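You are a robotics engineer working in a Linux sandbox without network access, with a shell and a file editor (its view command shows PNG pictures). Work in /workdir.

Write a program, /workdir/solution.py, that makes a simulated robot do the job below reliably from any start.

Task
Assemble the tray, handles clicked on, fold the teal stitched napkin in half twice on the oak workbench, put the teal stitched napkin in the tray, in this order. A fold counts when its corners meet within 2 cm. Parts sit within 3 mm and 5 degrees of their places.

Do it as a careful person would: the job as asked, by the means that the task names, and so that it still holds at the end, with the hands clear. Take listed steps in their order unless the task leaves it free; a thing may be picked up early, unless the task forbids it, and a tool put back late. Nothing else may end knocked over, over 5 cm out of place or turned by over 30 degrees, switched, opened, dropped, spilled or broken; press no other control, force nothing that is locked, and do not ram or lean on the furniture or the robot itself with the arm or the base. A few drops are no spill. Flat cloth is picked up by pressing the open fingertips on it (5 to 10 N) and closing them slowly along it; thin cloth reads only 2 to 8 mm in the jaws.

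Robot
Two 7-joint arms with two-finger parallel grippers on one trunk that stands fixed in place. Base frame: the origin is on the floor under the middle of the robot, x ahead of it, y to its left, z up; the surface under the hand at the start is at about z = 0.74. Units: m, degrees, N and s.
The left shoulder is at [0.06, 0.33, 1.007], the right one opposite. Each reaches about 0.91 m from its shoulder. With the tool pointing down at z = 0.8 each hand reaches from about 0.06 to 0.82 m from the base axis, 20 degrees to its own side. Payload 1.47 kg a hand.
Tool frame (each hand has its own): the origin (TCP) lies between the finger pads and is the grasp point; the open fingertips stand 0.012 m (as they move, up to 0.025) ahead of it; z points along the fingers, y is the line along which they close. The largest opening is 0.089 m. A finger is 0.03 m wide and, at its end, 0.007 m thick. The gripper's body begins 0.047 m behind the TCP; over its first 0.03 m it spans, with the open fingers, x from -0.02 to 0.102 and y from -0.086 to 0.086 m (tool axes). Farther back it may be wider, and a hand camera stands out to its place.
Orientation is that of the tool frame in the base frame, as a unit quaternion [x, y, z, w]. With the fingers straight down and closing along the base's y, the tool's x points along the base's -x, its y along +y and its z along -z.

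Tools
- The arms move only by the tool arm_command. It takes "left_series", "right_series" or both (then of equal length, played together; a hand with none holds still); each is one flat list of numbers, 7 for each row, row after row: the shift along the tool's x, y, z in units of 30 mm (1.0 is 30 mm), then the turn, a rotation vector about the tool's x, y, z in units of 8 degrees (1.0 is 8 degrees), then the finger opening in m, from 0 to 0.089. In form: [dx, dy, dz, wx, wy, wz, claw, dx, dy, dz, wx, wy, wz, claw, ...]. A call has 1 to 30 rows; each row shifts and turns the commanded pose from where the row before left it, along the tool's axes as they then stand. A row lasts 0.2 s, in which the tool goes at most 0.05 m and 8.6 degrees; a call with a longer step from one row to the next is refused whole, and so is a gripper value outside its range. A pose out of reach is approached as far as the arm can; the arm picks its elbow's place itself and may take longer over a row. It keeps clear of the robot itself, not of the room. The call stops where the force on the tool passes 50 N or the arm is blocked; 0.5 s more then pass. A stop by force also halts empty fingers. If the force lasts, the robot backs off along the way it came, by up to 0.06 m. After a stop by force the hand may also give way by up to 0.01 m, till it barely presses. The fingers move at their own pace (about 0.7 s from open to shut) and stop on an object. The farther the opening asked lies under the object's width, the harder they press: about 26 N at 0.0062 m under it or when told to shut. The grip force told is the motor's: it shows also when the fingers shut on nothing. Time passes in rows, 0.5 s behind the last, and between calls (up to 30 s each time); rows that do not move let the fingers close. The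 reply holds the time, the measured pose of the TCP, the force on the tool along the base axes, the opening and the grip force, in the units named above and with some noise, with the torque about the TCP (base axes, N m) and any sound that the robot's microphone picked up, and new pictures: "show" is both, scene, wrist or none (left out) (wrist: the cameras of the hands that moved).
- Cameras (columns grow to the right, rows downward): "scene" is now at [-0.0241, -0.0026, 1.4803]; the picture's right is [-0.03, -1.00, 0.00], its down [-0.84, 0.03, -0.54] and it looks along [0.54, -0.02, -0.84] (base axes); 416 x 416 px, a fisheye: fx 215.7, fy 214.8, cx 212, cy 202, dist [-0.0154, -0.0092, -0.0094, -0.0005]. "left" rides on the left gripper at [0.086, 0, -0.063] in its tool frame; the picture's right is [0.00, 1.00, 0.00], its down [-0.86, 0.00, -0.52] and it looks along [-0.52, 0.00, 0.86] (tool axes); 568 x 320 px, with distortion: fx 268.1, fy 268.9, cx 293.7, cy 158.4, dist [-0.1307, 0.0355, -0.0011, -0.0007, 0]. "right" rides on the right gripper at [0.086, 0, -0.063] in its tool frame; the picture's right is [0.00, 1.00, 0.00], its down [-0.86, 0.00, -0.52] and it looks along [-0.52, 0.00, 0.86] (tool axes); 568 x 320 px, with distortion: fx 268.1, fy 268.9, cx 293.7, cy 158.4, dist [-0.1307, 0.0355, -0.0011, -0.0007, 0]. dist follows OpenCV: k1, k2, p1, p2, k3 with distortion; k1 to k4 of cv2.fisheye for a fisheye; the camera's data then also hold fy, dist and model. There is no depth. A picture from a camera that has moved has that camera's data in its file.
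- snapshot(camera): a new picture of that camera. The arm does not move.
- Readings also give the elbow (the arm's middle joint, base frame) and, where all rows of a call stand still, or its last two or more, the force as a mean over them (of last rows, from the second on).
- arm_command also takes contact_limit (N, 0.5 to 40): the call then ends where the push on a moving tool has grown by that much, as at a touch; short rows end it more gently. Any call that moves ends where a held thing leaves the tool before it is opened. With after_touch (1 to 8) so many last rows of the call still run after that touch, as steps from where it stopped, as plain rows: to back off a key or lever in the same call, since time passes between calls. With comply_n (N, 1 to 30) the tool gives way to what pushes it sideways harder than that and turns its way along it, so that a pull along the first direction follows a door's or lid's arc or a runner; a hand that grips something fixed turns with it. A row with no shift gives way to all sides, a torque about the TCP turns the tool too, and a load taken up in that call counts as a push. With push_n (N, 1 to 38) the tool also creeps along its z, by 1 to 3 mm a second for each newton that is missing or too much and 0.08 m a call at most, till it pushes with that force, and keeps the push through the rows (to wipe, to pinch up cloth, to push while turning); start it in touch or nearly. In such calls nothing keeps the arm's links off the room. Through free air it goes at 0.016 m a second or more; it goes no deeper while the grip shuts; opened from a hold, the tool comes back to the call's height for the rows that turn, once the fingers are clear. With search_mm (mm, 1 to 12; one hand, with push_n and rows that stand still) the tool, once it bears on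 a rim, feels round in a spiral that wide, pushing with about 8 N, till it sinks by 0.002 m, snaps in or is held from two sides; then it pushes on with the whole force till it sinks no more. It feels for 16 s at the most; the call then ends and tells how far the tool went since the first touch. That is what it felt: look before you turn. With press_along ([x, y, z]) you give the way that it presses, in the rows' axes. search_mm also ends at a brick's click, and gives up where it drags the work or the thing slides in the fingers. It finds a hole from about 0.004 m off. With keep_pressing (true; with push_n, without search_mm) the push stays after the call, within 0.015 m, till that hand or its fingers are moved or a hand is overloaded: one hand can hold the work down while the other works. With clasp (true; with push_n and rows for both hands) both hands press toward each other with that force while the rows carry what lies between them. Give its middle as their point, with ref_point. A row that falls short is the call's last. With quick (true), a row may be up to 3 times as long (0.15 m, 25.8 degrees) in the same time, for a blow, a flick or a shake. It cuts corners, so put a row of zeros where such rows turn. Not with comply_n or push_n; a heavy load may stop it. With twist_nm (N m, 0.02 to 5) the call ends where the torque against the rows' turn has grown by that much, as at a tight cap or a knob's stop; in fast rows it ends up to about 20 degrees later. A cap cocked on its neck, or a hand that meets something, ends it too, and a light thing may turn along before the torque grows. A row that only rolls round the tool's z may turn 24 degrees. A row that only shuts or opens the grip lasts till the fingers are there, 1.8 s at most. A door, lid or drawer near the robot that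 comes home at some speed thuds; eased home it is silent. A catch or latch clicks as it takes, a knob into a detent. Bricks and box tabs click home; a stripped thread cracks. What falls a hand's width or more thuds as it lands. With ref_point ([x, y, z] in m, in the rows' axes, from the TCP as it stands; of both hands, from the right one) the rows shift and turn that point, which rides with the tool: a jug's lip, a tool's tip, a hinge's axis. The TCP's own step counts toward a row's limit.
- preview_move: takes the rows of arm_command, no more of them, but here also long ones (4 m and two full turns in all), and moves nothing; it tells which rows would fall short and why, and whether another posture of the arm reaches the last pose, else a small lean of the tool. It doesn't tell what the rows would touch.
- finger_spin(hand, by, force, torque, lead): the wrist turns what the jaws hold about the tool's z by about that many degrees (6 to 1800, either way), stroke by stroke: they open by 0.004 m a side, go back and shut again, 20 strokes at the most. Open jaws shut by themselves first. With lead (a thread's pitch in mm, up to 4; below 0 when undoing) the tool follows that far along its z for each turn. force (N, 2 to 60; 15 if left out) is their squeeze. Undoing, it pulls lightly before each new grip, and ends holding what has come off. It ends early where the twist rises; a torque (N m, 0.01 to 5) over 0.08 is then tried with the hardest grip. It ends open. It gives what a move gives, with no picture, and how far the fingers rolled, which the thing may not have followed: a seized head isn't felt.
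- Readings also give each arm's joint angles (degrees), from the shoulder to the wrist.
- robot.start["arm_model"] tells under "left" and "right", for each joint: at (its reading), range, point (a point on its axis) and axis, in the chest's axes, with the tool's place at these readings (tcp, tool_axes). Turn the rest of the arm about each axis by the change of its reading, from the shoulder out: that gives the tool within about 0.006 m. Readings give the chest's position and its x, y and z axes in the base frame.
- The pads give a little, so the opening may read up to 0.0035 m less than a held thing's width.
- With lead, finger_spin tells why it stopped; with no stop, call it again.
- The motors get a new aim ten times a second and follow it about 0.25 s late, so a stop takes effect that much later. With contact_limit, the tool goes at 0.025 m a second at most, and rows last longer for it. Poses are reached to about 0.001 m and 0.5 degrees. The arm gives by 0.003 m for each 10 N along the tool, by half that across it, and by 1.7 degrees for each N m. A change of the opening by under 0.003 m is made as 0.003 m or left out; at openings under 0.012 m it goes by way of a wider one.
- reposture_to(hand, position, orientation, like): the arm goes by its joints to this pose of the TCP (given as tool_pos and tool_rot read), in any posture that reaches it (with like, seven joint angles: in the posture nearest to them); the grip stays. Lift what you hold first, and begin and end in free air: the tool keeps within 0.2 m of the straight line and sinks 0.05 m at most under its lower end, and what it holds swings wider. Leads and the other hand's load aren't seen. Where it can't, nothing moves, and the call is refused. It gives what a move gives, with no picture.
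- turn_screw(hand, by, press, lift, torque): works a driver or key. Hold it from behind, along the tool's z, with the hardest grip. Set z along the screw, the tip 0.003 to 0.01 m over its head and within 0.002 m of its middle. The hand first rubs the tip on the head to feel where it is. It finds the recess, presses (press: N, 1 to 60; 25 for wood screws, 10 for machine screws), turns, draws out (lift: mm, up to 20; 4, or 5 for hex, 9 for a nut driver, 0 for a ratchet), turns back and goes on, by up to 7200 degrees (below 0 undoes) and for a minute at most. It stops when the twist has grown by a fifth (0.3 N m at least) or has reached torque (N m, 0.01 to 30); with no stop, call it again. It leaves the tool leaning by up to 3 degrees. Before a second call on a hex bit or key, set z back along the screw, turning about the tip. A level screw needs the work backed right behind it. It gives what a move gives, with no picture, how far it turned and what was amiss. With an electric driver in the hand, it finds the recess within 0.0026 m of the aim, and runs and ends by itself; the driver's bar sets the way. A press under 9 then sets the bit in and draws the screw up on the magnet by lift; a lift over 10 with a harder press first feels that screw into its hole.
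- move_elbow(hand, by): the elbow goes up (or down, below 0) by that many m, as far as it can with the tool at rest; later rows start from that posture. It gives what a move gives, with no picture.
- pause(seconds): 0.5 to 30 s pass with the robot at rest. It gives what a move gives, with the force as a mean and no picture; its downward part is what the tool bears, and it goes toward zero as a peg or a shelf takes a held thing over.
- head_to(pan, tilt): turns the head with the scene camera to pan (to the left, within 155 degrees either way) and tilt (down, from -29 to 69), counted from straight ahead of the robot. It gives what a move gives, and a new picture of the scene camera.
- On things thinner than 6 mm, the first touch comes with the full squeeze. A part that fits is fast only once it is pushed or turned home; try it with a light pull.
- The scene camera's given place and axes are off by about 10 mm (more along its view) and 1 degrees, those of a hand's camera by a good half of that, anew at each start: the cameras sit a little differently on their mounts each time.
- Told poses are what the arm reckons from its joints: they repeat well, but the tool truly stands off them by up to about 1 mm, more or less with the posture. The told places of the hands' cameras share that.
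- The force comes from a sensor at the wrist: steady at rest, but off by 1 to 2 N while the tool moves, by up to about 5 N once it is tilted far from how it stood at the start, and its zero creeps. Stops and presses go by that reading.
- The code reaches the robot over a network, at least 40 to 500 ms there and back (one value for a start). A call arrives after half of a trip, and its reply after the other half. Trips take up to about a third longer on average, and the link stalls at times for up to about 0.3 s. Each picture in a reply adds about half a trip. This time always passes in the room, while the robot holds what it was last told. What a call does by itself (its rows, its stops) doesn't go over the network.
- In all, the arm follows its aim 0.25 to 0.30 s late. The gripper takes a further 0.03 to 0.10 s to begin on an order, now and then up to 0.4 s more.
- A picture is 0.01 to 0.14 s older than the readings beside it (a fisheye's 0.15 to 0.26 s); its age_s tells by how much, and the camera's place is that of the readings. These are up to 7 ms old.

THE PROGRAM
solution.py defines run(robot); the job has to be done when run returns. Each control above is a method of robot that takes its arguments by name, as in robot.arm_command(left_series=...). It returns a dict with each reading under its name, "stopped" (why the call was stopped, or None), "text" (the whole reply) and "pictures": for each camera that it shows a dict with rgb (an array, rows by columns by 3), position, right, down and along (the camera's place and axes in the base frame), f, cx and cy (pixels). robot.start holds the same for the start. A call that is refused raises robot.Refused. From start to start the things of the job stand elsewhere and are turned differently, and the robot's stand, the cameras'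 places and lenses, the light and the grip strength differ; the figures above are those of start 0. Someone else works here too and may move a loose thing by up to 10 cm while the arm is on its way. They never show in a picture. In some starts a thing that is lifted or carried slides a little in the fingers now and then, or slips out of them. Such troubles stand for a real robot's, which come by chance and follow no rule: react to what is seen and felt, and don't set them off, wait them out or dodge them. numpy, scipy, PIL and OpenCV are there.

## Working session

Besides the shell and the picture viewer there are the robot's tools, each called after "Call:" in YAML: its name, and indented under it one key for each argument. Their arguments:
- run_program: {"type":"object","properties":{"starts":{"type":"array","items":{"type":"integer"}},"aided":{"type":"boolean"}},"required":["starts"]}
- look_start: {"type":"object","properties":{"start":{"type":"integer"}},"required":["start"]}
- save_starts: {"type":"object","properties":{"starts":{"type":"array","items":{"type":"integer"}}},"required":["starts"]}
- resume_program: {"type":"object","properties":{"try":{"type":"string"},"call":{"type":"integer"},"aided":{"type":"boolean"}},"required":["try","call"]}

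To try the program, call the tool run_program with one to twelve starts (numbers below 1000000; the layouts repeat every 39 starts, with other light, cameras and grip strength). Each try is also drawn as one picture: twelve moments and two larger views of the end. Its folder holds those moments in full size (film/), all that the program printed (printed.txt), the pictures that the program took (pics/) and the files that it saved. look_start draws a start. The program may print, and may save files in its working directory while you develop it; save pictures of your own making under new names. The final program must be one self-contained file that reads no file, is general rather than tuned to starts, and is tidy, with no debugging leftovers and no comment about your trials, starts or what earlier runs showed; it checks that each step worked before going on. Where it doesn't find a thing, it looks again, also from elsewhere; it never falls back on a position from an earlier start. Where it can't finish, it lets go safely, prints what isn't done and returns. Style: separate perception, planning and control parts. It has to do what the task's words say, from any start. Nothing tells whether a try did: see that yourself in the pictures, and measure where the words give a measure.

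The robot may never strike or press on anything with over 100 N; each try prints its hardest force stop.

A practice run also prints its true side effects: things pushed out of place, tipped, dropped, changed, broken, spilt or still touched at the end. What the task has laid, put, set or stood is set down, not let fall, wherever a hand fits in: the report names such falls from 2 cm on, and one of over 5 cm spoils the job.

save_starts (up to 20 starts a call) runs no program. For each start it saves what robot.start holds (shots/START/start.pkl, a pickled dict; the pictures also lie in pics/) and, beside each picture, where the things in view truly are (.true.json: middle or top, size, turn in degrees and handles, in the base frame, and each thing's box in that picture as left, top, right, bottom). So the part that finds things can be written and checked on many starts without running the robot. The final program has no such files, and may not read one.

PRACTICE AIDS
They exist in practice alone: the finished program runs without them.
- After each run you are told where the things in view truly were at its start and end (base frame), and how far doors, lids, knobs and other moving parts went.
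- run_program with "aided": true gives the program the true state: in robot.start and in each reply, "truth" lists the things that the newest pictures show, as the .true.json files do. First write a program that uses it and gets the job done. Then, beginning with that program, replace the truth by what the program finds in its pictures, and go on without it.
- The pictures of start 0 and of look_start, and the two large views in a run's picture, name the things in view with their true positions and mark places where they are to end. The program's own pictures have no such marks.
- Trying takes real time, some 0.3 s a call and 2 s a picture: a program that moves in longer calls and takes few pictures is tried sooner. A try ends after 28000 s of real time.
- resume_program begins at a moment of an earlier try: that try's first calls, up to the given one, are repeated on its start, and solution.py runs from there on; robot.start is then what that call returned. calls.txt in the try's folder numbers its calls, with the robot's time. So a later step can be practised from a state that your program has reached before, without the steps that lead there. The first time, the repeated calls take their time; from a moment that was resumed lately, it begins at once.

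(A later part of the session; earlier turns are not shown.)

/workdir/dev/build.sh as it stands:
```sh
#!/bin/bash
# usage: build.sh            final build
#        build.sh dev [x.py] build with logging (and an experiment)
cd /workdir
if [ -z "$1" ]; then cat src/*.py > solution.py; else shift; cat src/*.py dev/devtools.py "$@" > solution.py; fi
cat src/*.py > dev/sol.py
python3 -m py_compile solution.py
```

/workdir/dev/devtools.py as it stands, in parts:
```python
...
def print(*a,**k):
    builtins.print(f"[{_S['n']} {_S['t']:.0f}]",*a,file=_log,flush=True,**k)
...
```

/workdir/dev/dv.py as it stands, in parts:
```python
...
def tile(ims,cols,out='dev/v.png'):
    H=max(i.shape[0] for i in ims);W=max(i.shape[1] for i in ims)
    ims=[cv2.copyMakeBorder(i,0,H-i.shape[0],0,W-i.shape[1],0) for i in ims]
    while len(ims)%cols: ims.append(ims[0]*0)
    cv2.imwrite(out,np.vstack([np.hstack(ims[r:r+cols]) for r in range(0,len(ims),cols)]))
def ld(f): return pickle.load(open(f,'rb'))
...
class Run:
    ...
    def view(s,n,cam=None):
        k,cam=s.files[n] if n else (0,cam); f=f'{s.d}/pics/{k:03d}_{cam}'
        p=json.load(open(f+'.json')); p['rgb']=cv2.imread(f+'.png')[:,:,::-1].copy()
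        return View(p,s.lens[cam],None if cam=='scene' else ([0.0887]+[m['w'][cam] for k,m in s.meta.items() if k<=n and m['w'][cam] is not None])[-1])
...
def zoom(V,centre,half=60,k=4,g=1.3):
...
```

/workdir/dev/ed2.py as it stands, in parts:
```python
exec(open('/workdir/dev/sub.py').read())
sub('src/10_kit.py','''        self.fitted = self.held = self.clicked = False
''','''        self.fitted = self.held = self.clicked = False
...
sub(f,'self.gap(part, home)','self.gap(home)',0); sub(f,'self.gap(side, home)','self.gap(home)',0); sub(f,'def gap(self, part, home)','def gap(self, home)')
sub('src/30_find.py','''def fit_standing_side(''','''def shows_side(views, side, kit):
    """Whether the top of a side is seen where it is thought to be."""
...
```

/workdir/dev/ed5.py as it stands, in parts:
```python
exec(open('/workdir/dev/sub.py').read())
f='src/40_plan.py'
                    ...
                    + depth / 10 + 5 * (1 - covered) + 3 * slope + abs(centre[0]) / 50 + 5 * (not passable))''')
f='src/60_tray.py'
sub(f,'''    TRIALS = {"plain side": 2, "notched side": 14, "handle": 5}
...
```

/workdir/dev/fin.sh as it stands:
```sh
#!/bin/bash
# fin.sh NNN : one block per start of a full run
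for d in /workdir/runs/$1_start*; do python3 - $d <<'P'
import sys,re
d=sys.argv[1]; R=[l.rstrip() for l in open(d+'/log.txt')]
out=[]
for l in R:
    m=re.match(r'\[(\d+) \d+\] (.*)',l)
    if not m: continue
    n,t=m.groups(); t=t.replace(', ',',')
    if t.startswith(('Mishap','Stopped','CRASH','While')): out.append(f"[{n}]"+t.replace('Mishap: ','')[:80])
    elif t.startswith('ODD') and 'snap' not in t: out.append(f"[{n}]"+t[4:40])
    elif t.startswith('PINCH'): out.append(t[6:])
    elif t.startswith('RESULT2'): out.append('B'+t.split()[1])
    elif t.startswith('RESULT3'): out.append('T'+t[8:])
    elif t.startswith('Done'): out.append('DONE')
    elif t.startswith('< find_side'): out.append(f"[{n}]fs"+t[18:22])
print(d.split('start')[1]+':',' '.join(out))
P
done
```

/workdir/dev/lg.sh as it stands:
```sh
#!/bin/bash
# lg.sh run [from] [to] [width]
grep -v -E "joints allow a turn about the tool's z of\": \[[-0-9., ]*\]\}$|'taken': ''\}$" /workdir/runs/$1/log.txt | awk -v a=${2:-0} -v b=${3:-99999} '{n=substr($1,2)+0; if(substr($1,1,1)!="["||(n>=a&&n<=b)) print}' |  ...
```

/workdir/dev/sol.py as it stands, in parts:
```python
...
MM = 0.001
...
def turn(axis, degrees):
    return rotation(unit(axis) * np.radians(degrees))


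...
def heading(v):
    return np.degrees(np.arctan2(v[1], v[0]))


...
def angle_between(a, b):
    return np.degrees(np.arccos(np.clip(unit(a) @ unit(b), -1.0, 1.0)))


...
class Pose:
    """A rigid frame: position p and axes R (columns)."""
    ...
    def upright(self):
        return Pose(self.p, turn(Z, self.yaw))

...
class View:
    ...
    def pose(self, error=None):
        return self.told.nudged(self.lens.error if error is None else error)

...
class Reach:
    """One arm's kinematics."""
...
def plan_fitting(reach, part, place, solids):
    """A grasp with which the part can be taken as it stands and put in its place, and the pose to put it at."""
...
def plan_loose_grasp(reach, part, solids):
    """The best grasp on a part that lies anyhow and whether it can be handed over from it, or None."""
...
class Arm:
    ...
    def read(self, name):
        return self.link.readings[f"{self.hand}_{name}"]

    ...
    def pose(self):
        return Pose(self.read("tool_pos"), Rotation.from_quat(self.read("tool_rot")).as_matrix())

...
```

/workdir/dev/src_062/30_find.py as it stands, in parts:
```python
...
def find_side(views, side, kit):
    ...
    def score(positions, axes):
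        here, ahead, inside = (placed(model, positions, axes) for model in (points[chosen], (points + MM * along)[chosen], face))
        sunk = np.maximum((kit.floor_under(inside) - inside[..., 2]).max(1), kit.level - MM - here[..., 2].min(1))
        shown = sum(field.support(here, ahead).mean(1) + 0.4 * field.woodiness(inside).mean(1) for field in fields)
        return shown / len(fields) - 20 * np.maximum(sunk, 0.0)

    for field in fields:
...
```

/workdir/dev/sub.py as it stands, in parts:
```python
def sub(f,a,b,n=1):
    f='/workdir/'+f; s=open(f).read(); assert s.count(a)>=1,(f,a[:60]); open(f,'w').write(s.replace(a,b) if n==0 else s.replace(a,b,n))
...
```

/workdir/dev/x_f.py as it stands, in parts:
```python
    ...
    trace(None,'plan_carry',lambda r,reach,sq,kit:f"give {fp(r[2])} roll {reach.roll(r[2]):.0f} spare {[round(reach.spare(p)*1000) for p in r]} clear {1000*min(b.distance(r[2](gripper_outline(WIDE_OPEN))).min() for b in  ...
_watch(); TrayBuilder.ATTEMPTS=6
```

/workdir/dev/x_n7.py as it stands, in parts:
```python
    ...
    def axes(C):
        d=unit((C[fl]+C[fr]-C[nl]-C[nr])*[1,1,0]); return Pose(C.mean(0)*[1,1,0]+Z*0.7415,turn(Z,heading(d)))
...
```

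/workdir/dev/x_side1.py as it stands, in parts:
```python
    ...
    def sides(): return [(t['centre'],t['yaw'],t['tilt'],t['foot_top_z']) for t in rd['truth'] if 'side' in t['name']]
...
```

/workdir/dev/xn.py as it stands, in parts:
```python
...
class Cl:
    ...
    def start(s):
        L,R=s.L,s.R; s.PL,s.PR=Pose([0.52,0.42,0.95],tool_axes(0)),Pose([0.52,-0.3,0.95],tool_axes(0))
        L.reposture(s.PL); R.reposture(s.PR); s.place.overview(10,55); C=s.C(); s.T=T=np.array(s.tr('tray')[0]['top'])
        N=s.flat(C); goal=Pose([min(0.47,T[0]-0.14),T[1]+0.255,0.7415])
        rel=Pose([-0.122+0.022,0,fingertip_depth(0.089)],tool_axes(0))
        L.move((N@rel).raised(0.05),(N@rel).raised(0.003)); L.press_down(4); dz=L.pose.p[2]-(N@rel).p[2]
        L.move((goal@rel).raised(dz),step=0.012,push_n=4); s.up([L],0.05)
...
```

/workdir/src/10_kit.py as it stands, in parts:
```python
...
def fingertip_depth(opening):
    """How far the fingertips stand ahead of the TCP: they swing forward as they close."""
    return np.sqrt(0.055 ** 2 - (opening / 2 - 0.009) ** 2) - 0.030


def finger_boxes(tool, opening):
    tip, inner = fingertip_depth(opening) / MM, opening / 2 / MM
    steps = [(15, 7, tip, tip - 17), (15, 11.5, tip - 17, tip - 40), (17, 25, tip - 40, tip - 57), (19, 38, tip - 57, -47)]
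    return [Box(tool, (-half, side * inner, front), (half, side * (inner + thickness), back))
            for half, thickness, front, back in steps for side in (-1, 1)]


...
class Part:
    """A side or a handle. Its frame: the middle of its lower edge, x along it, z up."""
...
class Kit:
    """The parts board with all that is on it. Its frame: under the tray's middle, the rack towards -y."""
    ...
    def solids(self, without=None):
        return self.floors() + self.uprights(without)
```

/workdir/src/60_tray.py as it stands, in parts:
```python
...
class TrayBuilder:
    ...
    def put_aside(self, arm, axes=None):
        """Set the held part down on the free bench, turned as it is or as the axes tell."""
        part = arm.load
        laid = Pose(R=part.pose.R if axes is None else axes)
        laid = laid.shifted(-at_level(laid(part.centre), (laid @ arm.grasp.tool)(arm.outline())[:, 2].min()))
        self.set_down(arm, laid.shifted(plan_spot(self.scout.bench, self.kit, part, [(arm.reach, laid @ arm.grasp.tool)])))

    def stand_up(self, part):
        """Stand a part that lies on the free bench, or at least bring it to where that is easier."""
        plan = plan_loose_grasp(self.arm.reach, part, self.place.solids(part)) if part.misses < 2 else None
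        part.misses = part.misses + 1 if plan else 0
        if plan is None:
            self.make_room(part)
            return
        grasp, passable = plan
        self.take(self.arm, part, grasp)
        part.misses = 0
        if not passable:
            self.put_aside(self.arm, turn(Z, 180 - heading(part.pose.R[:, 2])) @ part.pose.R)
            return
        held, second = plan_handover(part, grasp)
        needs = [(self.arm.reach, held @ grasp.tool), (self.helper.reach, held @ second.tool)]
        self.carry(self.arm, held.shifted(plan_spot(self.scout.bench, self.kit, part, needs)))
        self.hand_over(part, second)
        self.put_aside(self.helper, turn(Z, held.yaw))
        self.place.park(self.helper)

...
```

View /workdir/dev/v.png

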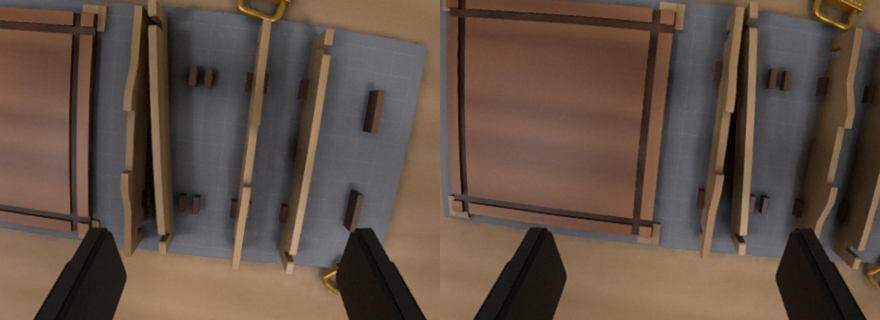

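```bash
cd /workdir && cat > /tmp/e.py <<'E'
exec(open('/workdir/dev/sub.py').read())
sub('src/10_kit.py','(15, 7, tip, tip - 17), (15, 11.5, tip - 17, tip - 40)','(15, 7, tip, tip - 7.5), (15, 12.5, tip - 7.5, tip - 40)')
sub('src/30_find.py','''        return shown / len(fields) - 20 * np.maximum(sunk, 0.0)
''','''        upside_down = axes[:, 2, 2] < -0.85
        return shown / len(fields) - 20 * np.maximum(sunk, 0.0) - 0.08 * upside_down
''')
sub('src/60_tray.py','''            self.put_aside(self.arm, turn(Z, 180 - heading(part.pose.R[:, 2])) @ part.pose.R)
''','''            top_towards_robot = turn(Z, 180 - heading(part.pose.R[:, 2])) @ part.pose.R
            self.put_aside(self.arm, part.pose.upright().R if grasp.width == 6 * MM and part.pose.tilt < 50 else top_towards_robot)
''')
sub('src/60_tray.py','grasp.width == 6 * MM and part.pose.tilt < 50','part.pose.tilt < 45')
E
python3 /tmp/e.py; dev/build.sh dev dev/x_d.py; python3 dev/h10.py; python3 dev/t5.py; cat > dev/h11.py <<'E'
exec(open('/workdir/dev/dv.py').read())
st=ld('shots/28/start.pkl'); reach=Reach(st,'right')
r=Run('063_start426'); kit=r.kit; s=kit.sides[0]; s.pose=Pose([.5944,-.2892,.746],turn(Z,6.5))
print(plan_fitting(reach,s,kit.pose@s.place,kit.solids(s)))
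g=plan_loose_grasp(reach,s,kit.solids(s)); print(g and (g[0].opening,g[0].tool(Z*fingertip_depth(0.006))*1000))
n=kit.sides[2]; g=plan_fitting(reach,n,n.pose,kit.solids(n)); print(g and g[0].tool.p)
for x in(.588,.638,.688):
  for y in(-.175,-.075,.025):
    kit=Kit(Pose([x,y,.74])); o=[]
    for s in kit.sides:
        g=plan_fitting(reach,s,kit.pose@s.place,kit.solids(s)); o.append(g and (round(g[0].tool(Z*.0245)[0]*1000),round(angle_between(g[0].tool.R[:,2],-Z)),round(g[1].tilt))); s.pose=kit.pose@s.place
    for seat in Kit.SEATS:
        h=Part('handle',Pose([.42,0,.74])); kit.handles.append(h); g=plan_fitting(reach,h,kit.pose@seat,kit.solids(h)); o.append(g and (round(g[0].tool(Z*.0245)[2]*1000),round(angle_between(g[0].tool.R[:,2],-Z)))); h.pose=kit.pose@seat
    print(x,y,o)
E
python3 dev/h11.py
```

```text
[[3, 16], 44]
[ -24. -167.] 133 [0.59 0.03] [[28, 0], 44]
[ -13. -134.] -79 [0.64 0.03] [[26, -10], 44]
[  28. -307.] 115 [ 0.64 -0.03] [[-28, 0], 44]
[  24. -214.] 151 [ 0.59 -0.03] [[-28, 0], 44]
[  20. -134.] -75 [ 0.64 -0.17] [[-26, -10], 44]
[  84. -315.] -161 [ 0.59 -0.17] [[28, 0], 44]
[ -83. -169.] -123 [ 0.59 -0.03] [[-28, 0], 44]
[  96. -279.] -2 [ 0.69 -0.07] [[8, 14], 44]
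[ -23. -213.] 134 [ 0.64 -0.12] [[28, 0], 44]
059_start27 79 True 0.034 0.054 tool z [ 0.    0.19 -0.98] tips over board [9.  2.7] 0.9
059_start27 74 True 0.034 0.054 tool z [ 0.    0.18 -0.98] tips over board [9.8 3.7] 3.4
058_start4 66 True 0.034 0.054 tool z [-0.    0.12 -0.99] tips over board [6.46 2.44] 1.2
058_start4 66 True 0.034 0.054 tool z [-0.    0.13 -0.99] tips over board [6.69 2.38] 1.1
None
(0.015, array([-55. ,   0. ,  18.2]))
None
0.588 -0.175 [(0, 0, 0), (0, 0, 0), (0, 0, 0), (0, 0, 0), (3, 0), (3, 0)]
0.588 -0.075 [(0, 0, 0), (0, 0, 0), (0, 0, 0), (0, 0, 0), (3, 0), (3, 0)]
0.588 0.025 [(0, 0, 0), (0, 0, 0), (0, 0, 0), (0, 0, 0), (3, 0), (3, 0)]
0.638 -0.175 [(0, 0, 0), (0, 0, 0), (0, 0, 0), (0, 0, 0), (3, 0), (3, 0)]
0.638 -0.075 [(0, 0, 0), (0, 0, 0), (0, 0, 0), (0, 0, 0), (3, 0), (3, 0)]
0.638 0.025 [(0, 24, 0), (0, 0, 0), (0, 8, 0), (0, 0, 0), (5, 8), (3, 0)]
0.688 -0.175 [(0, 8, 3), (0, 0, 0), (0, 0, 0), (0, 0, 0), (3, 0), (3, 0)]
0.688 -0.075 [(0, 32, 3), (0, 0, 0), (0, 8, 0), (0, 0, 0), (5, 8), (3, 0)]
0.688 0.025 [(0, 40, 5), (0, 0, 0), (0, 16, 0), (0, 0, 0), (7, 16), (3, 0)]
```

```bash
cd /workdir && sed -i 's/TrayBuilder.ATTEMPTS=6/TrayBuilder.ATTEMPTS=7/' dev/x_f.py && dev/build.sh dev dev/x_f.py && : > dev/queue.txt; sed -i "s/    elif t.startswith('< find_side'): out.append(f\"\[{n}\]fs\"+t\[18:22\])/    elif t.startswith('< find_side'): out.append(f\"[{n}]fs\"+t[18:22])\n    elif t.startswith(('< plan_push','< stand_aside','< reseat')): out.append(f\"[{n}]\"+t.split()[1])/" dev/fin.sh
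```

```text
(no output)
```

Call:
run_program:
  starts: [1000,1003,1006,1009,1012,1015,1018,1021,1024,1027,1030,1033]
  aided: true

```text
start 1000: the program ran to its end; ended at 721 s after 346 calls; force stops 0; side effects: none; picture: runs/064_start1000/film.png
truly, at the start (base frame, m): notched tray side middle [0.588, -0.17, 0.767], turned 0.0 degrees; plain tray side middle [0.588, -0.216, 0.763], turned 0.0 degrees; notched tray side middle [0.588, -0.262, 0.767], turned 0.0 degrees; plain tray side middle [0.588, -0.308, 0.763], turned 0.0 degrees; brass handle middle [0.686, -0.337, 0.75], turned 147.0 degrees; brass handle middle [0.585, -0.354, 0.75], turned 128.0 degrees; teal stitched napkin middle [0.555, 0.284, 0.741], its own corners [[0.631, 0.122, 0.741], [0.716, 0.351, 0.742], [0.485, 0.439, 0.741], [0.4, 0.21, 0.743]], 100% lying open; oak workbench top [0.598, -0.34, 0.74], turned -90.0 degrees; tray top [0.588, -0.025, 0.754], turned -90.0 degrees; tray parts board middle [0.588, -0.16, 0.751], turned -90.0 degrees; napkin tray middle [0.588, -0.025, 0.75], turned -90.0 degrees
truly, at the end (base frame, m): notched tray side middle [0.59, 0.06, 0.771], turned 0.0 degrees; plain tray side middle [0.673, -0.024, 0.767], turned 90.0 degrees; notched tray side middle [0.59, -0.107, 0.771], turned 0.0 degrees; plain tray side middle [0.506, -0.024, 0.767], turned 90.0 degrees; teal stitched napkin middle [0.593, -0.024, 0.758], its own corners [[0.539, -0.083, 0.756], [0.533, -0.076, 0.764], [0.533, -0.083, 0.762], [0.533, -0.076, 0.759]], 27% lying open; oak workbench top [0.598, -0.34, 0.74], turned -90.0 degrees; tray top [0.589, -0.024, 0.754], turned -90.0 degrees; tray parts board middle [0.589, -0.159, 0.751],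 turned -90.0 degrees

start 1003: the program ran to its end; ended at 727 s after 390 calls; force stops 0; side effects: none; picture: runs/064_start1003/film.png
truly, at the start (base frame, m): notched tray side middle [0.688, -0.22, 0.767], turned 0.0 degrees; plain tray side middle [0.688, -0.266, 0.763], turned 0.0 degrees; notched tray side middle [0.688, -0.312, 0.767], turned 0.0 degrees; plain tray side middle [0.688, -0.358, 0.763], turned 0.0 degrees; brass handle middle [0.774, -0.397, 0.75], turned 38.0 degrees; brass handle middle [0.612, -0.443, 0.75], turned -71.0 degrees; teal stitched napkin middle [0.705, 0.242, 0.741], its own corners [[0.85, 0.137, 0.741], [0.813, 0.378, 0.742], [0.568, 0.343, 0.741], [0.606, 0.101, 0.743]], 100% lying open; oak workbench top [0.698, -0.39, 0.74], turned -90.0 degrees; tray top [0.688, -0.075, 0.754], turned -90.0 degrees; tray parts board middle [0.688, -0.21, 0.751], turned -90.0 degrees; napkin tray middle [0.688, -0.075, 0.75], turned -90.0 degrees
truly, at the end (base frame, m): notched tray side middle [0.69, 0.008, 0.771], turned 0.0 degrees; plain tray side middle [0.773, -0.075, 0.767], turned 90.0 degrees; notched tray side middle [0.691, -0.159, 0.771], turned 0.0 degrees; plain tray side middle [0.607, -0.076, 0.767], turned 90.0 degrees; teal stitched napkin middle [0.692, -0.079, 0.758], its own corners [[0.631, -0.139, 0.755], [0.636, -0.129, 0.76], [0.63, -0.128, 0.758], [0.633, -0.139, 0.759]], 26% lying open; oak workbench top [0.698, -0.39, 0.74], turned -90.0 degrees; tray top [0.69, -0.075, 0.754], turned -90.0 degrees; tray parts board middle [0.689, -0.211, 0.751], turned -90.0 degrees

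start 1006: the program ran to its end; ended at 497 s after 268 calls; force stops 0; side effects: none; picture: runs/064_start1006/film.png
truly, at the start (base frame, m): notched tray side middle [0.638, -0.22, 0.767], turned 0.0 degrees; plain tray side middle [0.638, -0.266, 0.763], turned 0.0 degrees; notched tray side middle [0.638, -0.312, 0.767], turned 0.0 degrees; plain tray side middle [0.638, -0.358, 0.763], turned 0.0 degrees; brass handle middle [0.673, -0.178, 0.756], turned -19.0 degrees; brass handle middle [0.605, -0.447, 0.75], turned 98.0 degrees; teal stitched napkin middle [0.663, 0.197, 0.741], its own corners [[0.808, 0.093, 0.741], [0.771, 0.334, 0.742], [0.526, 0.299, 0.741], [0.564, 0.057, 0.743]], 100% lying open; oak workbench top [0.648, -0.39, 0.74], turned -90.0 degrees; tray top [0.638, -0.075, 0.754], turned -90.0 degrees; napkin tray middle [0.638, -0.075, 0.75], turned -90.0 degrees
truly, at the end (base frame, m): plain tray side middle [0.723, -0.075, 0.767], turned 90.0 degrees; notched tray side middle [0.639, -0.158, 0.771], turned 0.0 degrees; plain tray side middle [0.556, -0.075, 0.767], turned 90.0 degrees; brass handle middle [0.64, 0.009, 0.792], turned 180.0 degrees; teal stitched napkin middle [0.663, 0.197, 0.741], its own corners [[0.808, 0.093, 0.741], [0.771, 0.334, 0.742], [0.526, 0.299, 0.741], [0.564, 0.057, 0.743]], 100% lying open; oak workbench top [0.648, -0.39, 0.74], turned -90.0 degrees; tray top [0.639, -0.075, 0.754], turned -90.0 degrees; tray parts board middle [0.639, -0.209, 0.751], turned -90.0 degrees

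start 1009: the program ran to its end; ended at 632 s after 346 calls; force stops 0; side effects: none; picture: runs/064_start1009/film.png
truly, at the start (base frame, m): notched tray side middle [0.588, -0.17, 0.767], turned 0.0 degrees; plain tray side middle [0.588, -0.216, 0.763], turned 0.0 degrees; notched tray side middle [0.588, -0.262, 0.767], turned 0.0 degrees; plain tray side middle [0.588, -0.308, 0.763], turned 0.0 degrees; brass handle middle [0.648, -0.483, 0.744], turned 136.0 degrees; brass handle middle [0.53, -0.418, 0.748], turned 174.0 degrees; teal stitched napkin middle [0.615, 0.316, 0.741], its own corners [[0.74, 0.188, 0.741], [0.745, 0.432, 0.742], [0.498, 0.439, 0.741], [0.493, 0.195, 0.743]], 100% lying open; oak workbench top [0.598, -0.34, 0.74], turned -90.0 degrees; tray top [0.588, -0.025, 0.754], turned -90.0 degrees; tray parts board middle [0.588, -0.16, 0.751], turned -90.0 degrees; napkin tray middle [0.588, -0.025, 0.75], turned -90.0 degrees
truly, at the end (base frame, m): notched tray side middle [0.59, 0.06, 0.771], turned 0.0 degrees; plain tray side middle [0.673, -0.023, 0.767], turned 90.0 degrees; notched tray side middle [0.59, -0.107, 0.771], turned 0.0 degrees; plain tray side middle [0.506, -0.023, 0.767], turned 90.0 degrees; teal stitched napkin middle [0.595, -0.023, 0.758], its own corners [[0.539, -0.087, 0.755], [0.535, -0.075, 0.76], [0.537, -0.084, 0.759], [0.531, -0.075, 0.757]], 27% lying open; oak workbench top [0.598, -0.34, 0.74], turned -90.0 degrees; tray top [0.589, -0.024, 0.754], turned -90.0 degrees; tray parts board middle [0.589, -0.16, 0.751], turned -90.0 degrees

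start 1012: the program ran to its end; ended at 640 s after 351 calls; force stops 0; side effects: none; picture: runs/064_start1012/film.png
truly, at the start (base frame, m): notched tray side middle [0.588, -0.17, 0.767], turned 0.0 degrees; plain tray side middle [0.588, -0.216, 0.763], turned 0.0 degrees; notched tray side middle [0.588, -0.262, 0.767], turned 0.0 degrees; plain tray side middle [0.588, -0.308, 0.763], turned 0.0 degrees; brass handle middle [0.648, -0.419, 0.748], turned 168.0 degrees; brass handle middle [0.578, -0.427, 0.747], turned -51.0 degrees; teal stitched napkin middle [0.633, 0.295, 0.741], its own corners [[0.772, 0.182, 0.741], [0.748, 0.425, 0.742], [0.502, 0.403, 0.741], [0.526, 0.16, 0.743]], 100% lying open; oak workbench top [0.598, -0.34, 0.74], turned -90.0 degrees; tray top [0.588, -0.025, 0.754], turned -90.0 degrees; tray parts board middle [0.588, -0.16, 0.751], turned -90.0 degrees; napkin tray middle [0.588, -0.025, 0.75], turned -90.0 degrees
truly, at the end (base frame, m): notched tray side middle [0.59, 0.06, 0.771], turned 0.0 degrees; plain tray side middle [0.673, -0.023, 0.767], turned 90.0 degrees; notched tray side middle [0.59, -0.106, 0.771], turned 0.0 degrees; plain tray side middle [0.507, -0.023, 0.767], turned 90.0 degrees; teal stitched napkin middle [0.593, -0.019, 0.76], its own corners [[0.54, -0.067, 0.755], [0.533, -0.074, 0.76], [0.535, -0.08, 0.758], [0.534, -0.069, 0.756]], 26% lying open; oak workbench top [0.598, -0.34, 0.74], turned -90.0 degrees; tray top [0.59, -0.023, 0.754], turned -90.0 degrees; tray parts board middle [0.589, -0.157, 0.751], turned -90.0 degrees

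start 1015: the program ran to its end; ended at 680 s after 351 calls; force stops 0; side effects: none; picture: runs/064_start1015/film.png
truly, at the start (base frame, m): notched tray side middle [0.588, -0.17, 0.767], turned 0.0 degrees; plain tray side middle [0.588, -0.216, 0.763], turned 0.0 degrees; notched tray side middle [0.588, -0.262, 0.767], turned 0.0 degrees; plain tray side middle [0.588, -0.308, 0.763], turned 0.0 degrees; brass handle middle [0.636, -0.119, 0.758], turned -125.0 degrees; brass handle middle [0.58, -0.384, 0.75], turned 47.0 degrees; teal stitched napkin middle [0.62, 0.289, 0.741], its own corners [[0.699, 0.129, 0.741], [0.779, 0.359, 0.742], [0.547, 0.443, 0.741], [0.467, 0.212, 0.743]], 100% lying open; oak workbench top [0.598, -0.34, 0.74], turned -90.0 degrees; tray top [0.588, -0.025, 0.754], turned -90.0 degrees; tray parts board middle [0.588, -0.16, 0.751], turned -90.0 degrees; napkin tray middle [0.588, -0.025, 0.75], turned -90.0 degrees
truly, at the end (base frame, m): notched tray side middle [0.59, 0.058, 0.771], turned 0.0 degrees; plain tray side middle [0.673, -0.025, 0.767], turned 90.0 degrees; notched tray side middle [0.59, -0.109, 0.771], turned 0.0 degrees; plain tray side middle [0.506, -0.025, 0.767], turned 90.0 degrees; teal stitched napkin middle [0.59, -0.032, 0.758], its own corners [[0.53, -0.09, 0.755], [0.531, -0.084, 0.762], [0.532, -0.093, 0.758], [0.525, -0.082, 0.758]], 28% lying open; oak workbench top [0.598, -0.34, 0.74], turned -90.0 degrees; tray top [0.589, -0.026, 0.754], turned -90.0 degrees; tray parts board middle [0.589, -0.16, 0.751], turned -90.0 degrees

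start 1018: the program ran to its end; ended at 604 s after 348 calls; force stops 0; side effects: none; picture: runs/064_start1018/film.png
truly, at the start (base frame, m): notched tray side middle [0.588, -0.17, 0.767], turned 0.0 degrees; plain tray side middle [0.588, -0.216, 0.763], turned 0.0 degrees; notched tray side middle [0.588, -0.262, 0.767], turned 0.0 degrees; plain tray side middle [0.588, -0.308, 0.763], turned 0.0 degrees; brass handle middle [0.62, -0.43, 0.747], turned 50.0 degrees; brass handle middle [0.529, -0.4, 0.75], turned -177.0 degrees; teal stitched napkin middle [0.567, 0.287, 0.741], its own corners [[0.732, 0.219, 0.741], [0.64, 0.445, 0.742], [0.41, 0.354, 0.741], [0.503, 0.128, 0.743]], 100% lying open; oak workbench top [0.598, -0.34, 0.74], turned -90.0 degrees; tray top [0.588, -0.025, 0.754], turned -90.0 degrees; tray parts board middle [0.588, -0.16, 0.751], turned -90.0 degrees; napkin tray middle [0.588, -0.025, 0.75], turned -90.0 degrees
truly, at the end (base frame, m): notched tray side middle [0.59, 0.06, 0.771], turned 0.0 degrees; plain tray side middle [0.673, -0.023, 0.767], turned 90.0 degrees; notched tray side middle [0.59, -0.106, 0.771], turned 0.0 degrees; plain tray side middle [0.506, -0.023, 0.767], turned 90.0 degrees; teal stitched napkin middle [0.594, -0.024, 0.758], its own corners [[0.538, -0.081, 0.757], [0.531, -0.076, 0.762], [0.536, -0.086, 0.76], [0.533, -0.075, 0.758]], 27% lying open; oak workbench top [0.598, -0.34, 0.74], turned -90.0 degrees; tray top [0.589, -0.023, 0.754], turned -90.0 degrees; tray parts board middle [0.588, -0.158, 0.751], turned -90.0 degrees

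start 1021: the program ran to its end; ended at 779 s after 394 calls; force stops 0; side effects: none; picture: runs/064_start1021/film.png
truly, at the start (base frame, m): notched tray side middle [0.588, -0.22, 0.767], turned 0.0 degrees; plain tray side middle [0.588, -0.266, 0.763], turned 0.0 degrees; notched tray side middle [0.588, -0.312, 0.767], turned 0.0 degrees; plain tray side middle [0.588, -0.358, 0.763], turned 0.0 degrees; brass handle middle [0.609, -0.177, 0.757], turned -108.0 degrees; brass handle middle [0.479, -0.405, 0.75], turned -11.0 degrees; teal stitched napkin middle [0.559, 0.209, 0.741], its own corners [[0.667, 0.066, 0.741], [0.703, 0.308, 0.742], [0.459, 0.346, 0.741], [0.424, 0.104, 0.743]], 100% lying open; oak workbench top [0.598, -0.39, 0.74], turned -90.0 degrees; tray top [0.588, -0.075, 0.754], turned -90.0 degrees; napkin tray middle [0.588, -0.075, 0.75], turned -90.0 degrees
truly, at the end (base frame, m): notched tray side middle [0.59, 0.011, 0.771], turned 0.0 degrees; plain tray side middle [0.673, -0.072, 0.767], turned 90.0 degrees; notched tray side middle [0.59, -0.156, 0.771], turned 0.0 degrees; plain tray side middle [0.506, -0.072, 0.767], turned 90.0 degrees; teal stitched napkin middle [0.587, -0.071, 0.758], its own corners [[0.524, -0.13, 0.755], [0.523, -0.126, 0.757], [0.524, -0.124, 0.756], [0.543, -0.132, 0.759]], 26% lying open; oak workbench top [0.598, -0.39, 0.74], turned -90.0 degrees; tray top [0.589, -0.073, 0.754], turned -90.0 degrees; tray parts board middle [0.589, -0.209, 0.751], turned -90.0 degrees; reel stand leaflet middle [0.856, 0.73, 1.133], turned -90.0 degrees

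start 1024: the program ran to its end; ended at 659 s after 356 calls; force stops 0; side effects: none; picture: runs/064_start1024/film.png
truly, at the start (base frame, m): notched tray side middle [0.638, -0.27, 0.767], turned 0.0 degrees; plain tray side middle [0.638, -0.316, 0.763], turned 0.0 degrees; notched tray side middle [0.638, -0.362, 0.767], turned 0.0 degrees; plain tray side middle [0.638, -0.408, 0.763], turned 0.0 degrees; brass handle middle [0.738, -0.508, 0.75], turned -98.0 degrees; brass handle middle [0.52, -0.516, 0.748], turned 21.0 degrees; teal stitched napkin middle [0.68, 0.162, 0.741], its own corners [[0.837, 0.077, 0.741], [0.77, 0.311, 0.742], [0.532, 0.246, 0.741], [0.599, 0.011, 0.743]], 100% lying open; oak workbench top [0.648, -0.44, 0.74], turned -90.0 degrees; tray top [0.638, -0.125, 0.754], turned -90.0 degrees; napkin tray middle [0.638, -0.125, 0.75], turned -90.0 degrees; tray parts board middle [0.638, -0.26, 0.751], turned -90.0 degrees
truly, at the end (base frame, m): notched tray side middle [0.64, -0.042, 0.771], turned 0.0 degrees; plain tray side middle [0.723, -0.126, 0.767], turned 90.0 degrees; notched tray side middle [0.64, -0.209, 0.771], turned 0.0 degrees; plain tray side middle [0.556, -0.126, 0.767], turned 90.0 degrees; teal stitched napkin middle [0.644, -0.123, 0.758], its own corners [[0.59, -0.186, 0.756], [0.585, -0.176, 0.761], [0.584, -0.183, 0.76], [0.586, -0.18, 0.758]], 27% lying open; oak workbench top [0.648, -0.44, 0.74], turned -90.0 degrees; tray top [0.639, -0.125, 0.754], turned -90.0 degrees; tray parts board middle [0.639, -0.26, 0.751], turned -90.0 degrees

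start 1027: the program ran to its end; ended at 683 s after 356 calls; force stops 0; side effects: none; picture: runs/064_start1027/film.png
truly, at the start (base frame, m): notched tray side middle [0.588, -0.22, 0.767], turned 0.0 degrees; plain tray side middle [0.588, -0.266, 0.763], turned 0.0 degrees; notched tray side middle [0.588, -0.312, 0.767], turned 0.0 degrees; plain tray side middle [0.588, -0.358, 0.763], turned 0.0 degrees; brass handle middle [0.758, -0.283, 0.744], turned -58.0 degrees; brass handle middle [0.502, -0.395, 0.75], turned -167.0 degrees; teal stitched napkin middle [0.577, 0.235, 0.741], its own corners [[0.739, 0.159, 0.741], [0.658, 0.389, 0.742], [0.424, 0.31, 0.741], [0.505, 0.079, 0.743]], 100% lying open; oak workbench top [0.598, -0.39, 0.74], turned -90.0 degrees; tray top [0.588, -0.075, 0.754], turned -90.0 degrees; tray parts board middle [0.588, -0.21, 0.751], turned -90.0 degrees; napkin tray middle [0.588, -0.075, 0.75], turned -90.0 degrees
truly, at the end (base frame, m): notched tray side middle [0.59, 0.007, 0.771], turned 0.0 degrees; plain tray side middle [0.673, -0.077, 0.767], turned 90.0 degrees; notched tray side middle [0.59, -0.16, 0.771], turned 0.0 degrees; plain tray side middle [0.506, -0.077, 0.767], turned 90.0 degrees; teal stitched napkin middle [0.593, -0.079, 0.759], its own corners [[0.537, -0.135, 0.755], [0.53, -0.131, 0.759], [0.532, -0.138, 0.757], [0.533, -0.13, 0.755]], 27% lying open; oak workbench top [0.598, -0.39, 0.74], turned -90.0 degrees; tray top [0.589, -0.076, 0.754], turned -90.0 degrees; tray parts board middle [0.589, -0.21, 0.751], turned -90.0 degrees; reel stand leaflet middle [0.856, 0.73, 1.133], turned -90.0 degrees

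start 1030: the program ran to its end; ended at 1004 s after 474 calls; force stops 0; side effects: none; picture: runs/064_start1030/film.png
truly, at the start (base frame, m): notched tray side middle [0.688, -0.27, 0.767], turned 0.0 degrees; plain tray side middle [0.688, -0.316, 0.763], turned 0.0 degrees; notched tray side middle [0.688, -0.362, 0.767], turned 0.0 degrees; plain tray side middle [0.688, -0.408, 0.763], turned 0.0 degrees; brass handle middle [0.762, -0.494, 0.75], turned -5.0 degrees; brass handle middle [0.584, -0.502, 0.75], turned -127.0 degrees; teal stitched napkin middle [0.745, 0.173, 0.741], its own corners [[0.827, 0.014, 0.741], [0.903, 0.246, 0.742], [0.669, 0.325, 0.741], [0.593, 0.093, 0.743]], 100% lying open; oak workbench top [0.698, -0.44, 0.74], turned -90.0 degrees; tray top [0.688, -0.125, 0.754], turned -90.0 degrees; napkin tray middle [0.688, -0.125, 0.75], turned -90.0 degrees
truly, at the end (base frame, m): plain tray side middle [0.773, -0.125, 0.767], turned 90.0 degrees; notched tray side middle [0.69, -0.208, 0.771], turned 0.0 degrees; plain tray side middle [0.606, -0.125, 0.767], turned 90.0 degrees; teal stitched napkin middle [0.691, -0.124, 0.759], its own corners [[0.635, -0.18, 0.755], [0.626, -0.173, 0.76], [0.629, -0.181, 0.758], [0.632, -0.172, 0.756]], 26% lying open; oak workbench top [0.698, -0.44, 0.74], turned -90.0 degrees; tray top [0.689, -0.125, 0.754], turned -90.0 degrees; tray parts board middle [0.689, -0.259, 0.751], turned -90.0 degrees

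start 1033: the program ran to its end; ended at 742 s after 342 calls; force stops 0; side effects: none; picture: runs/064_start1033/film.png
truly, at the start (base frame, m): notched tray side middle [0.588, -0.17, 0.767], turned 0.0 degrees; plain tray side middle [0.588, -0.216, 0.763], turned 0.0 degrees; notched tray side middle [0.588, -0.262, 0.767], turned 0.0 degrees; plain tray side middle [0.588, -0.308, 0.763], turned 0.0 degrees; brass handle middle [0.742, -0.368, 0.744], turned -120.0 degrees; brass handle middle [0.47, -0.368, 0.749], turned -149.0 degrees; teal stitched napkin middle [0.633, 0.275, 0.741], its own corners [[0.797, 0.204, 0.741], [0.709, 0.431, 0.742], [0.478, 0.345, 0.741], [0.566, 0.117, 0.743]], 100% lying open; oak workbench top [0.598, -0.34, 0.74], turned -90.0 degrees; tray top [0.588, -0.025, 0.754], turned -90.0 degrees; napkin tray middle [0.588, -0.025, 0.75], turned -90.0 degrees; tray parts board middle [0.588, -0.16, 0.751], turned -90.0 degrees
truly, at the end (base frame, m): notched tray side middle [0.59, 0.059, 0.771], turned 0.0 degrees; plain tray side middle [0.673, -0.024, 0.767], turned 90.0 degrees; notched tray side middle [0.59, -0.107, 0.771], turned 0.0 degrees; plain tray side middle [0.506, -0.024, 0.767], turned 90.0 degrees; teal stitched napkin middle [0.595, -0.015, 0.762], its own corners [[0.539, -0.057, 0.755], [0.534, -0.057, 0.758], [0.533, -0.063, 0.757], [0.532, -0.05, 0.755]], 24% lying open; oak workbench top [0.598, -0.34, 0.74], turned -90.0 degrees; tray top [0.589, -0.024, 0.754], turned -90.0 degrees; tray parts board middle [0.588, -0.16, 0.751], turned -90.0 degrees
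```

```bash
cd /workdir; dev/fin.sh 064
```

```text
1000: w4.1 2.4/0.03 B11 T12 [[-3,4,6],[-3,-4,4],[3,-4,-2],[-3,4,1]] z31 at [3,-1] w [4.1] DONE
1003: [137]plan_push [150]plan_push [159]plan_push w6.7 w6.5 w6.5 w5.9 5.7/0.50 [309]a layer of the napkin stayed behind. w7.6 7.6/0.08 B11 T12 [[4,10,3],[-2,11,1],[-1,0,-2],[1,0,2]] z32 at [0,-4] w [4.1] DONE
1006: [198]the fingers met something on the way to a handle. [205]the fingers met something on the way to a handle. [209]plan_push [221]the fingers met something on the way to a handle. [228]the fingers met something on the way to a handle. [232]plan_push [244]the fingers met something on the way to a handle. [251]the fingers met something on the way to a handle. [255]plan_push [267]the fingers met something on the way to a handle. [267]Stopped: the fingers met something on the way to a handle. Not done: clicking th
1009: w4.0 3.2/0.00 B13 T15 [[0,6,4],[2,-3,3],[4,-6,-1],[-4,6,1]] z31 at [5,1] w [8.4] DONE
1012: w6.7 w3.5 2.9/0.14 B11 T14 [[-4,-6,4],[-2,-12,2],[3,1,-1],[-3,-1,0]] z32 at [3,4] w [4.5] DONE
1015: w4.4 2.3/0.00 B14 T13 [[3,2,6],[4,-7,2],[2,-4,-1],[-3,4,2]] z33 at [0,-6] w [8.5] DONE
1018: w4.0 2.4/0.00 B12 T12 [[-5,2,4],[0,-8,2],[2,-3,-1],[-3,3,0]] z31 at [5,-1] w [4.0] DONE
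1021: [92]reseat w2.9 2.4/0.00 B21 T21 [[-11,5,0],[-10,7,-1],[-10,1,-2],[9,-1,2]] z30 at [-1,1] w [7.2] DONE
1024: w6.6 w4.9 2.4/0.00 B12 T12 [[-3,7,4],[-4,0,3],[2,-3,-1],[-2,3,1]] z30 at [3,1] w [8.0] DONE
1027: w6.5 w6.5 w5.8 w6.5 6.5/0.54 [275]a layer of the napkin stayed behind. w4.7 2.5/0.08 B7 T9 [[-5,2,4],[-3,-6,2],[2,-3,0],[-2,3,0]] z32 at [3,-1] w [4.3] DONE
1030: [111]a notched side slipped out of the fingers. [137]fs1.20 [143]fs1.22 [193]the fingers met something on the way to a handle. [200]the fingers met something on the way to a handle. [204]plan_push [309]a handle slipped out of the fingers. w6.1 w4.8 3.2/0.00 B13 T12 [[-7,3,4],[-4,-5,2],[2,-4,-1],[-1,4,0]] z32 at [1,0] w [4.8] DONE
1033: w4.4 2.3/0.00 B12 T13 [[-2,-3,3],[-3,-9,2],[3,-3,0],[-4,4,0]] z43 at [5,10] w [6.4] DONE
```

```bash
cd /workdir && dev/lg.sh 064_start1006 190 227 150 | grep -v "w88" | grep -v "fit_tray\|plan_fitting None" | cut -c1-140 | head -32; dev/lg.sh 064_start1030 189 215 150 | grep -v "w88" | grep -v "fit_tray\|plan_fitting None" | cut -c1-140 | head -12; grep -E "< (find_handle|plan_push)" runs/064_start1003/log.txt | sed -n 3,9p | sed 's/, /,/g' | cut -c1-130; python3 - <<'E'
exec(open('/workdir/dev/dv.py').read())
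ims=[]
for name,n,p in(('064_start1006',195,[.673,-.178,.756]),('064_start1006',218,[.673,-.178,.756]),('064_start1030',190,[.762,-.494,.75])):
    r=Run(name); k=[k for k,c in r.pics if k<=n][-1]; ims.append(zoom(r.view(k),np.array(p),70,3)[0])
tile(ims,3)
E
```

```text
[191 352] < find_handle [640.9,8.8,774.8] yaw 179.3 tilt 2.6 err [0.1,-0.3,0.8] true yaw 180.0 tilt 0 (1.2s)
[195 358] < find_handle [587.4,-448.8,753.1] yaw 97.3 tilt 102.5 err [-0.2,0.4,-0.8] true yaw 98.0 tilt 97 (1.6s)
[195 358] < plan_loose_grasp False w 44.0 op 53.0 tip [0.0,1.2,6.7] z [ 0.   -0.98  0.22] roll 20 (1.0s)
[196 364] . r[594.1,-448.8,814.2] F[0.6,0.1,0.2] w52.8 J[-10,26,-3,109,3,46,-22] 
[197 366] .{'contact_limit': 6} r[594.7,-448.3,783.9] F[0.0,0.3,0.8] w53.2 J[-10,29,-3,110,3,42,-22] stopped in row 8 (right hand): the forc
[198 367] . r[593.5,-448.5,812.8] F[0.1,0.1,-0.2] w52.8 J[-10,26,-3,109,2,45,-21] 
[198 367] Mishap: the fingers met something on the way to a handle.
[202 371] < find_handle [587.4,-448.7,752.7] yaw -82.8 tilt 102.5 err [-0.2,0.5,-1.2] true yaw 98.0 tilt 97 (1.4s)
[202 371] < plan_loose_grasp False w 44.0 op 53.0 tip [0.0,-0.1,1.9] z [0.   0.98 0.22] roll 20 (1.2s)
[203 376] . r[589.9,-449.8,812.7] F[0.2,0.2,0.0] w52.8 J[-10,25,-3,110,4,45,-23] 
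[204 378] .{'contact_limit': 6} r[589.4,-449.9,783.7] F[-0.2,0.1,1.1] w53.2 J[-10,29,-3,110,4,42,-23] stopped in row 7 (right hand): the for
[205 379] . r[588.6,-448.8,812.7] F[0.4,0.0,-0.1] w52.8 J[-10,25,-4,110,4,45,-22] 
[205 379] Mishap: the fingers met something on the way to a handle.
[209 384] < find_handle [587.3,-448.9,752.9] yaw 97.3 tilt 101.6 err [-0.2,0.4,-0.7] true yaw 98.0 tilt 97 (1.4s)
[209 384] < plan_push [637.7,-417.3,771.7] [ 0.  0. -1.] [-12.3,-10.3,0.0] (1.1s)
[210 388] . r[564.2,-386.0,848.2] F[0.3,0.0,0.0] w0.0 J[6,7,-12,141,-8,7,13] 
[211 391] . r[637.5,-417.1,806.5] F[0.4,0.0,0.1] w0.0 J[-11,33,3,100,-2,48,-47] 
[212 394] .{'contact_limit': 3} r[637.9,-416.9,771.6] F[0.4,0.2,0.1] w0.0 J[-11,36,3,100,-2,44,-47] 
[213 396] .{'contact_limit': 3} r[626.0,-428.0,772.3] F[0.4,0.3,0.1] w0.0 J[-12,34,3,103,-2,42,-48] 
[214 398] . r[625.9,-427.1,805.1] F[0.3,0.1,0.1] w0.0 J[-12,31,3,102,-2,47,-48] 
[218 404] < find_handle [582.1,-454.1,752.8] yaw 98.9 tilt 102.0 err [0.5,0.6,-1.0] true yaw 99.0 tilt 97 (1.7s)
[218 404] < plan_loose_grasp False w 44.0 op 53.0 tip [0.0,-6.9,3.4] z [ 0.   -0.98  0.21] roll 22 (0.8s)
[219 408] . r[584.0,-452.7,806.9] F[0.4,0.1,0.1] w52.8 J[-10,25,-3,112,0,43,-22] 
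[220 411] .{'contact_limit': 6} r[583.8,-452.9,777.4] F[0.0,0.5,1.2] w52.8 J[-10,28,-2,113,0,39,-22] stopped in row 8 (right hand): the forc
[221 412] . r[583.1,-452.7,805.0] F[0.3,0.3,0.0] w52.8 J[-10,25,-3,112,0,42,-22] 
[221 412] Mishap: the fingers met something on the way to a handle.
[225 416] < find_handle [582.1,-454.2,752.6] yaw 98.8 tilt 102.7 err [0.5,0.5,-1.4] true yaw 99.0 tilt 97 (1.6s)
[225 416] < plan_loose_grasp False w 44.0 op 53.0 tip [0.0,-7.0,3.4] z [ 0.   -0.98  0.22] roll 22 (0.7s)
[226 421] . r[584.3,-453.7,805.9] F[0.3,0.3,0.1] w52.8 J[-11,25,-2,112,2,43,-23] 
[227 423] .{'contact_limit': 6} r[583.6,-454.0,776.6] F[0.0,0.1,1.2] w52.8 J[-11,28,-2,112,2,39,-24] stopped in row 7 (right hand): the forc
[189 375] . r[724.2,-430.9,847.8] F[0.2,0.2,0.6] w89.0 J[-5,32,-4,102,0,20,6] 
[190 375] < find_handle [764.1,-475.9,751.7] yaw 175.0 tilt 98.3 err [0.5,0.4,-0.9] true yaw -5.0 tilt 97 (0.8s)
[190 375] < plan_loose_grasp True w 44.0 op 64.0 tip [-0.2,1.5,7.2] z [-0.1   0.98  0.14] roll 98 (0.2s)
[191 380] . r[758.3,-482.2,808.6] F[0.2,0.0,0.6] w64.0 J[-22,57,17,60,-16,59,-90] 
[192 383] .{'contact_limit': 6} r[760.2,-482.8,785.7] F[0.3,0.6,1.5] w64.0 J[-22,60,17,58,-16,58,-90] stopped in row 7 (right hand): the for
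[193 384] . r[758.0,-482.2,808.9] F[0.6,0.3,1.3] w64.0 J[-22,57,17,60,-16,59,-90] 
[193 384] Mishap: the fingers met something on the way to a handle.
[194 388] . r[700.6,-531.3,847.5] F[0.4,0.2,0.4] w89.0 J[-18,32,1,102,6,21,-9] 
[196 391] . r[725.0,-431.0,846.8] F[0.5,0.2,0.6] w89.0 J[-4,33,-5,102,1,21,5] 
[197 391] < find_handle [764.0,-475.9,751.5] yaw -4.9 tilt 97.7 err [0.5,0.3,-0.9] true yaw -5.0 tilt 97 (0.8s)
[197 391] < plan_loose_grasp True w 44.0 op 64.0 tip [0.2,-1.5,7.2] z [ 0.1  -0.99  0.13] roll 98 (0.2s)
[198 396] . r[757.7,-482.1,808.8] F[0.3,0.1,0.5] w64.0 J[-22,57,17,60,-15,59,-91] 
[137 226] < find_handle [764.3,-383.0,752.3] yaw -141.1 tilt 102.2 err [1.2,0.2,-1.5] true yaw 38.0 tilt 97 (1.3s)
[137 226] < plan_push [762.7,-438.0,777.3] [ 0.14 -0.01 -0.99] [2.8,15.8,0.0] (0.7s)
[146 246] < find_handle [764.0,-383.4,751.8] yaw -141.2 tilt 100.6 err [1.1,-0.2,-1.5] true yaw 38.0 tilt 97 (1.4s)
[150 251] < find_handle [764.1,-383.1,752.6] yaw -141.2 tilt 102.6 err [1.0,0.2,-1.4] true yaw 38.0 tilt 97 (1.2s)
[150 251] < plan_push [762.9,-436.0,777.6] [ 0.14 -0.01 -0.99] [2.8,15.8,0.0] (0.8s)
[159 273] < find_handle [764.1,-383.2,751.9] yaw -141.2 tilt 100.8 err [1.1,-0.0,-1.5] true yaw 38.0 tilt 97 (1.2s)
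[159 273] < plan_push [762.3,-440.1,772.3] [ 0.14 -0.01 -0.99] [2.8,15.8,0.0] (0.7s)
```

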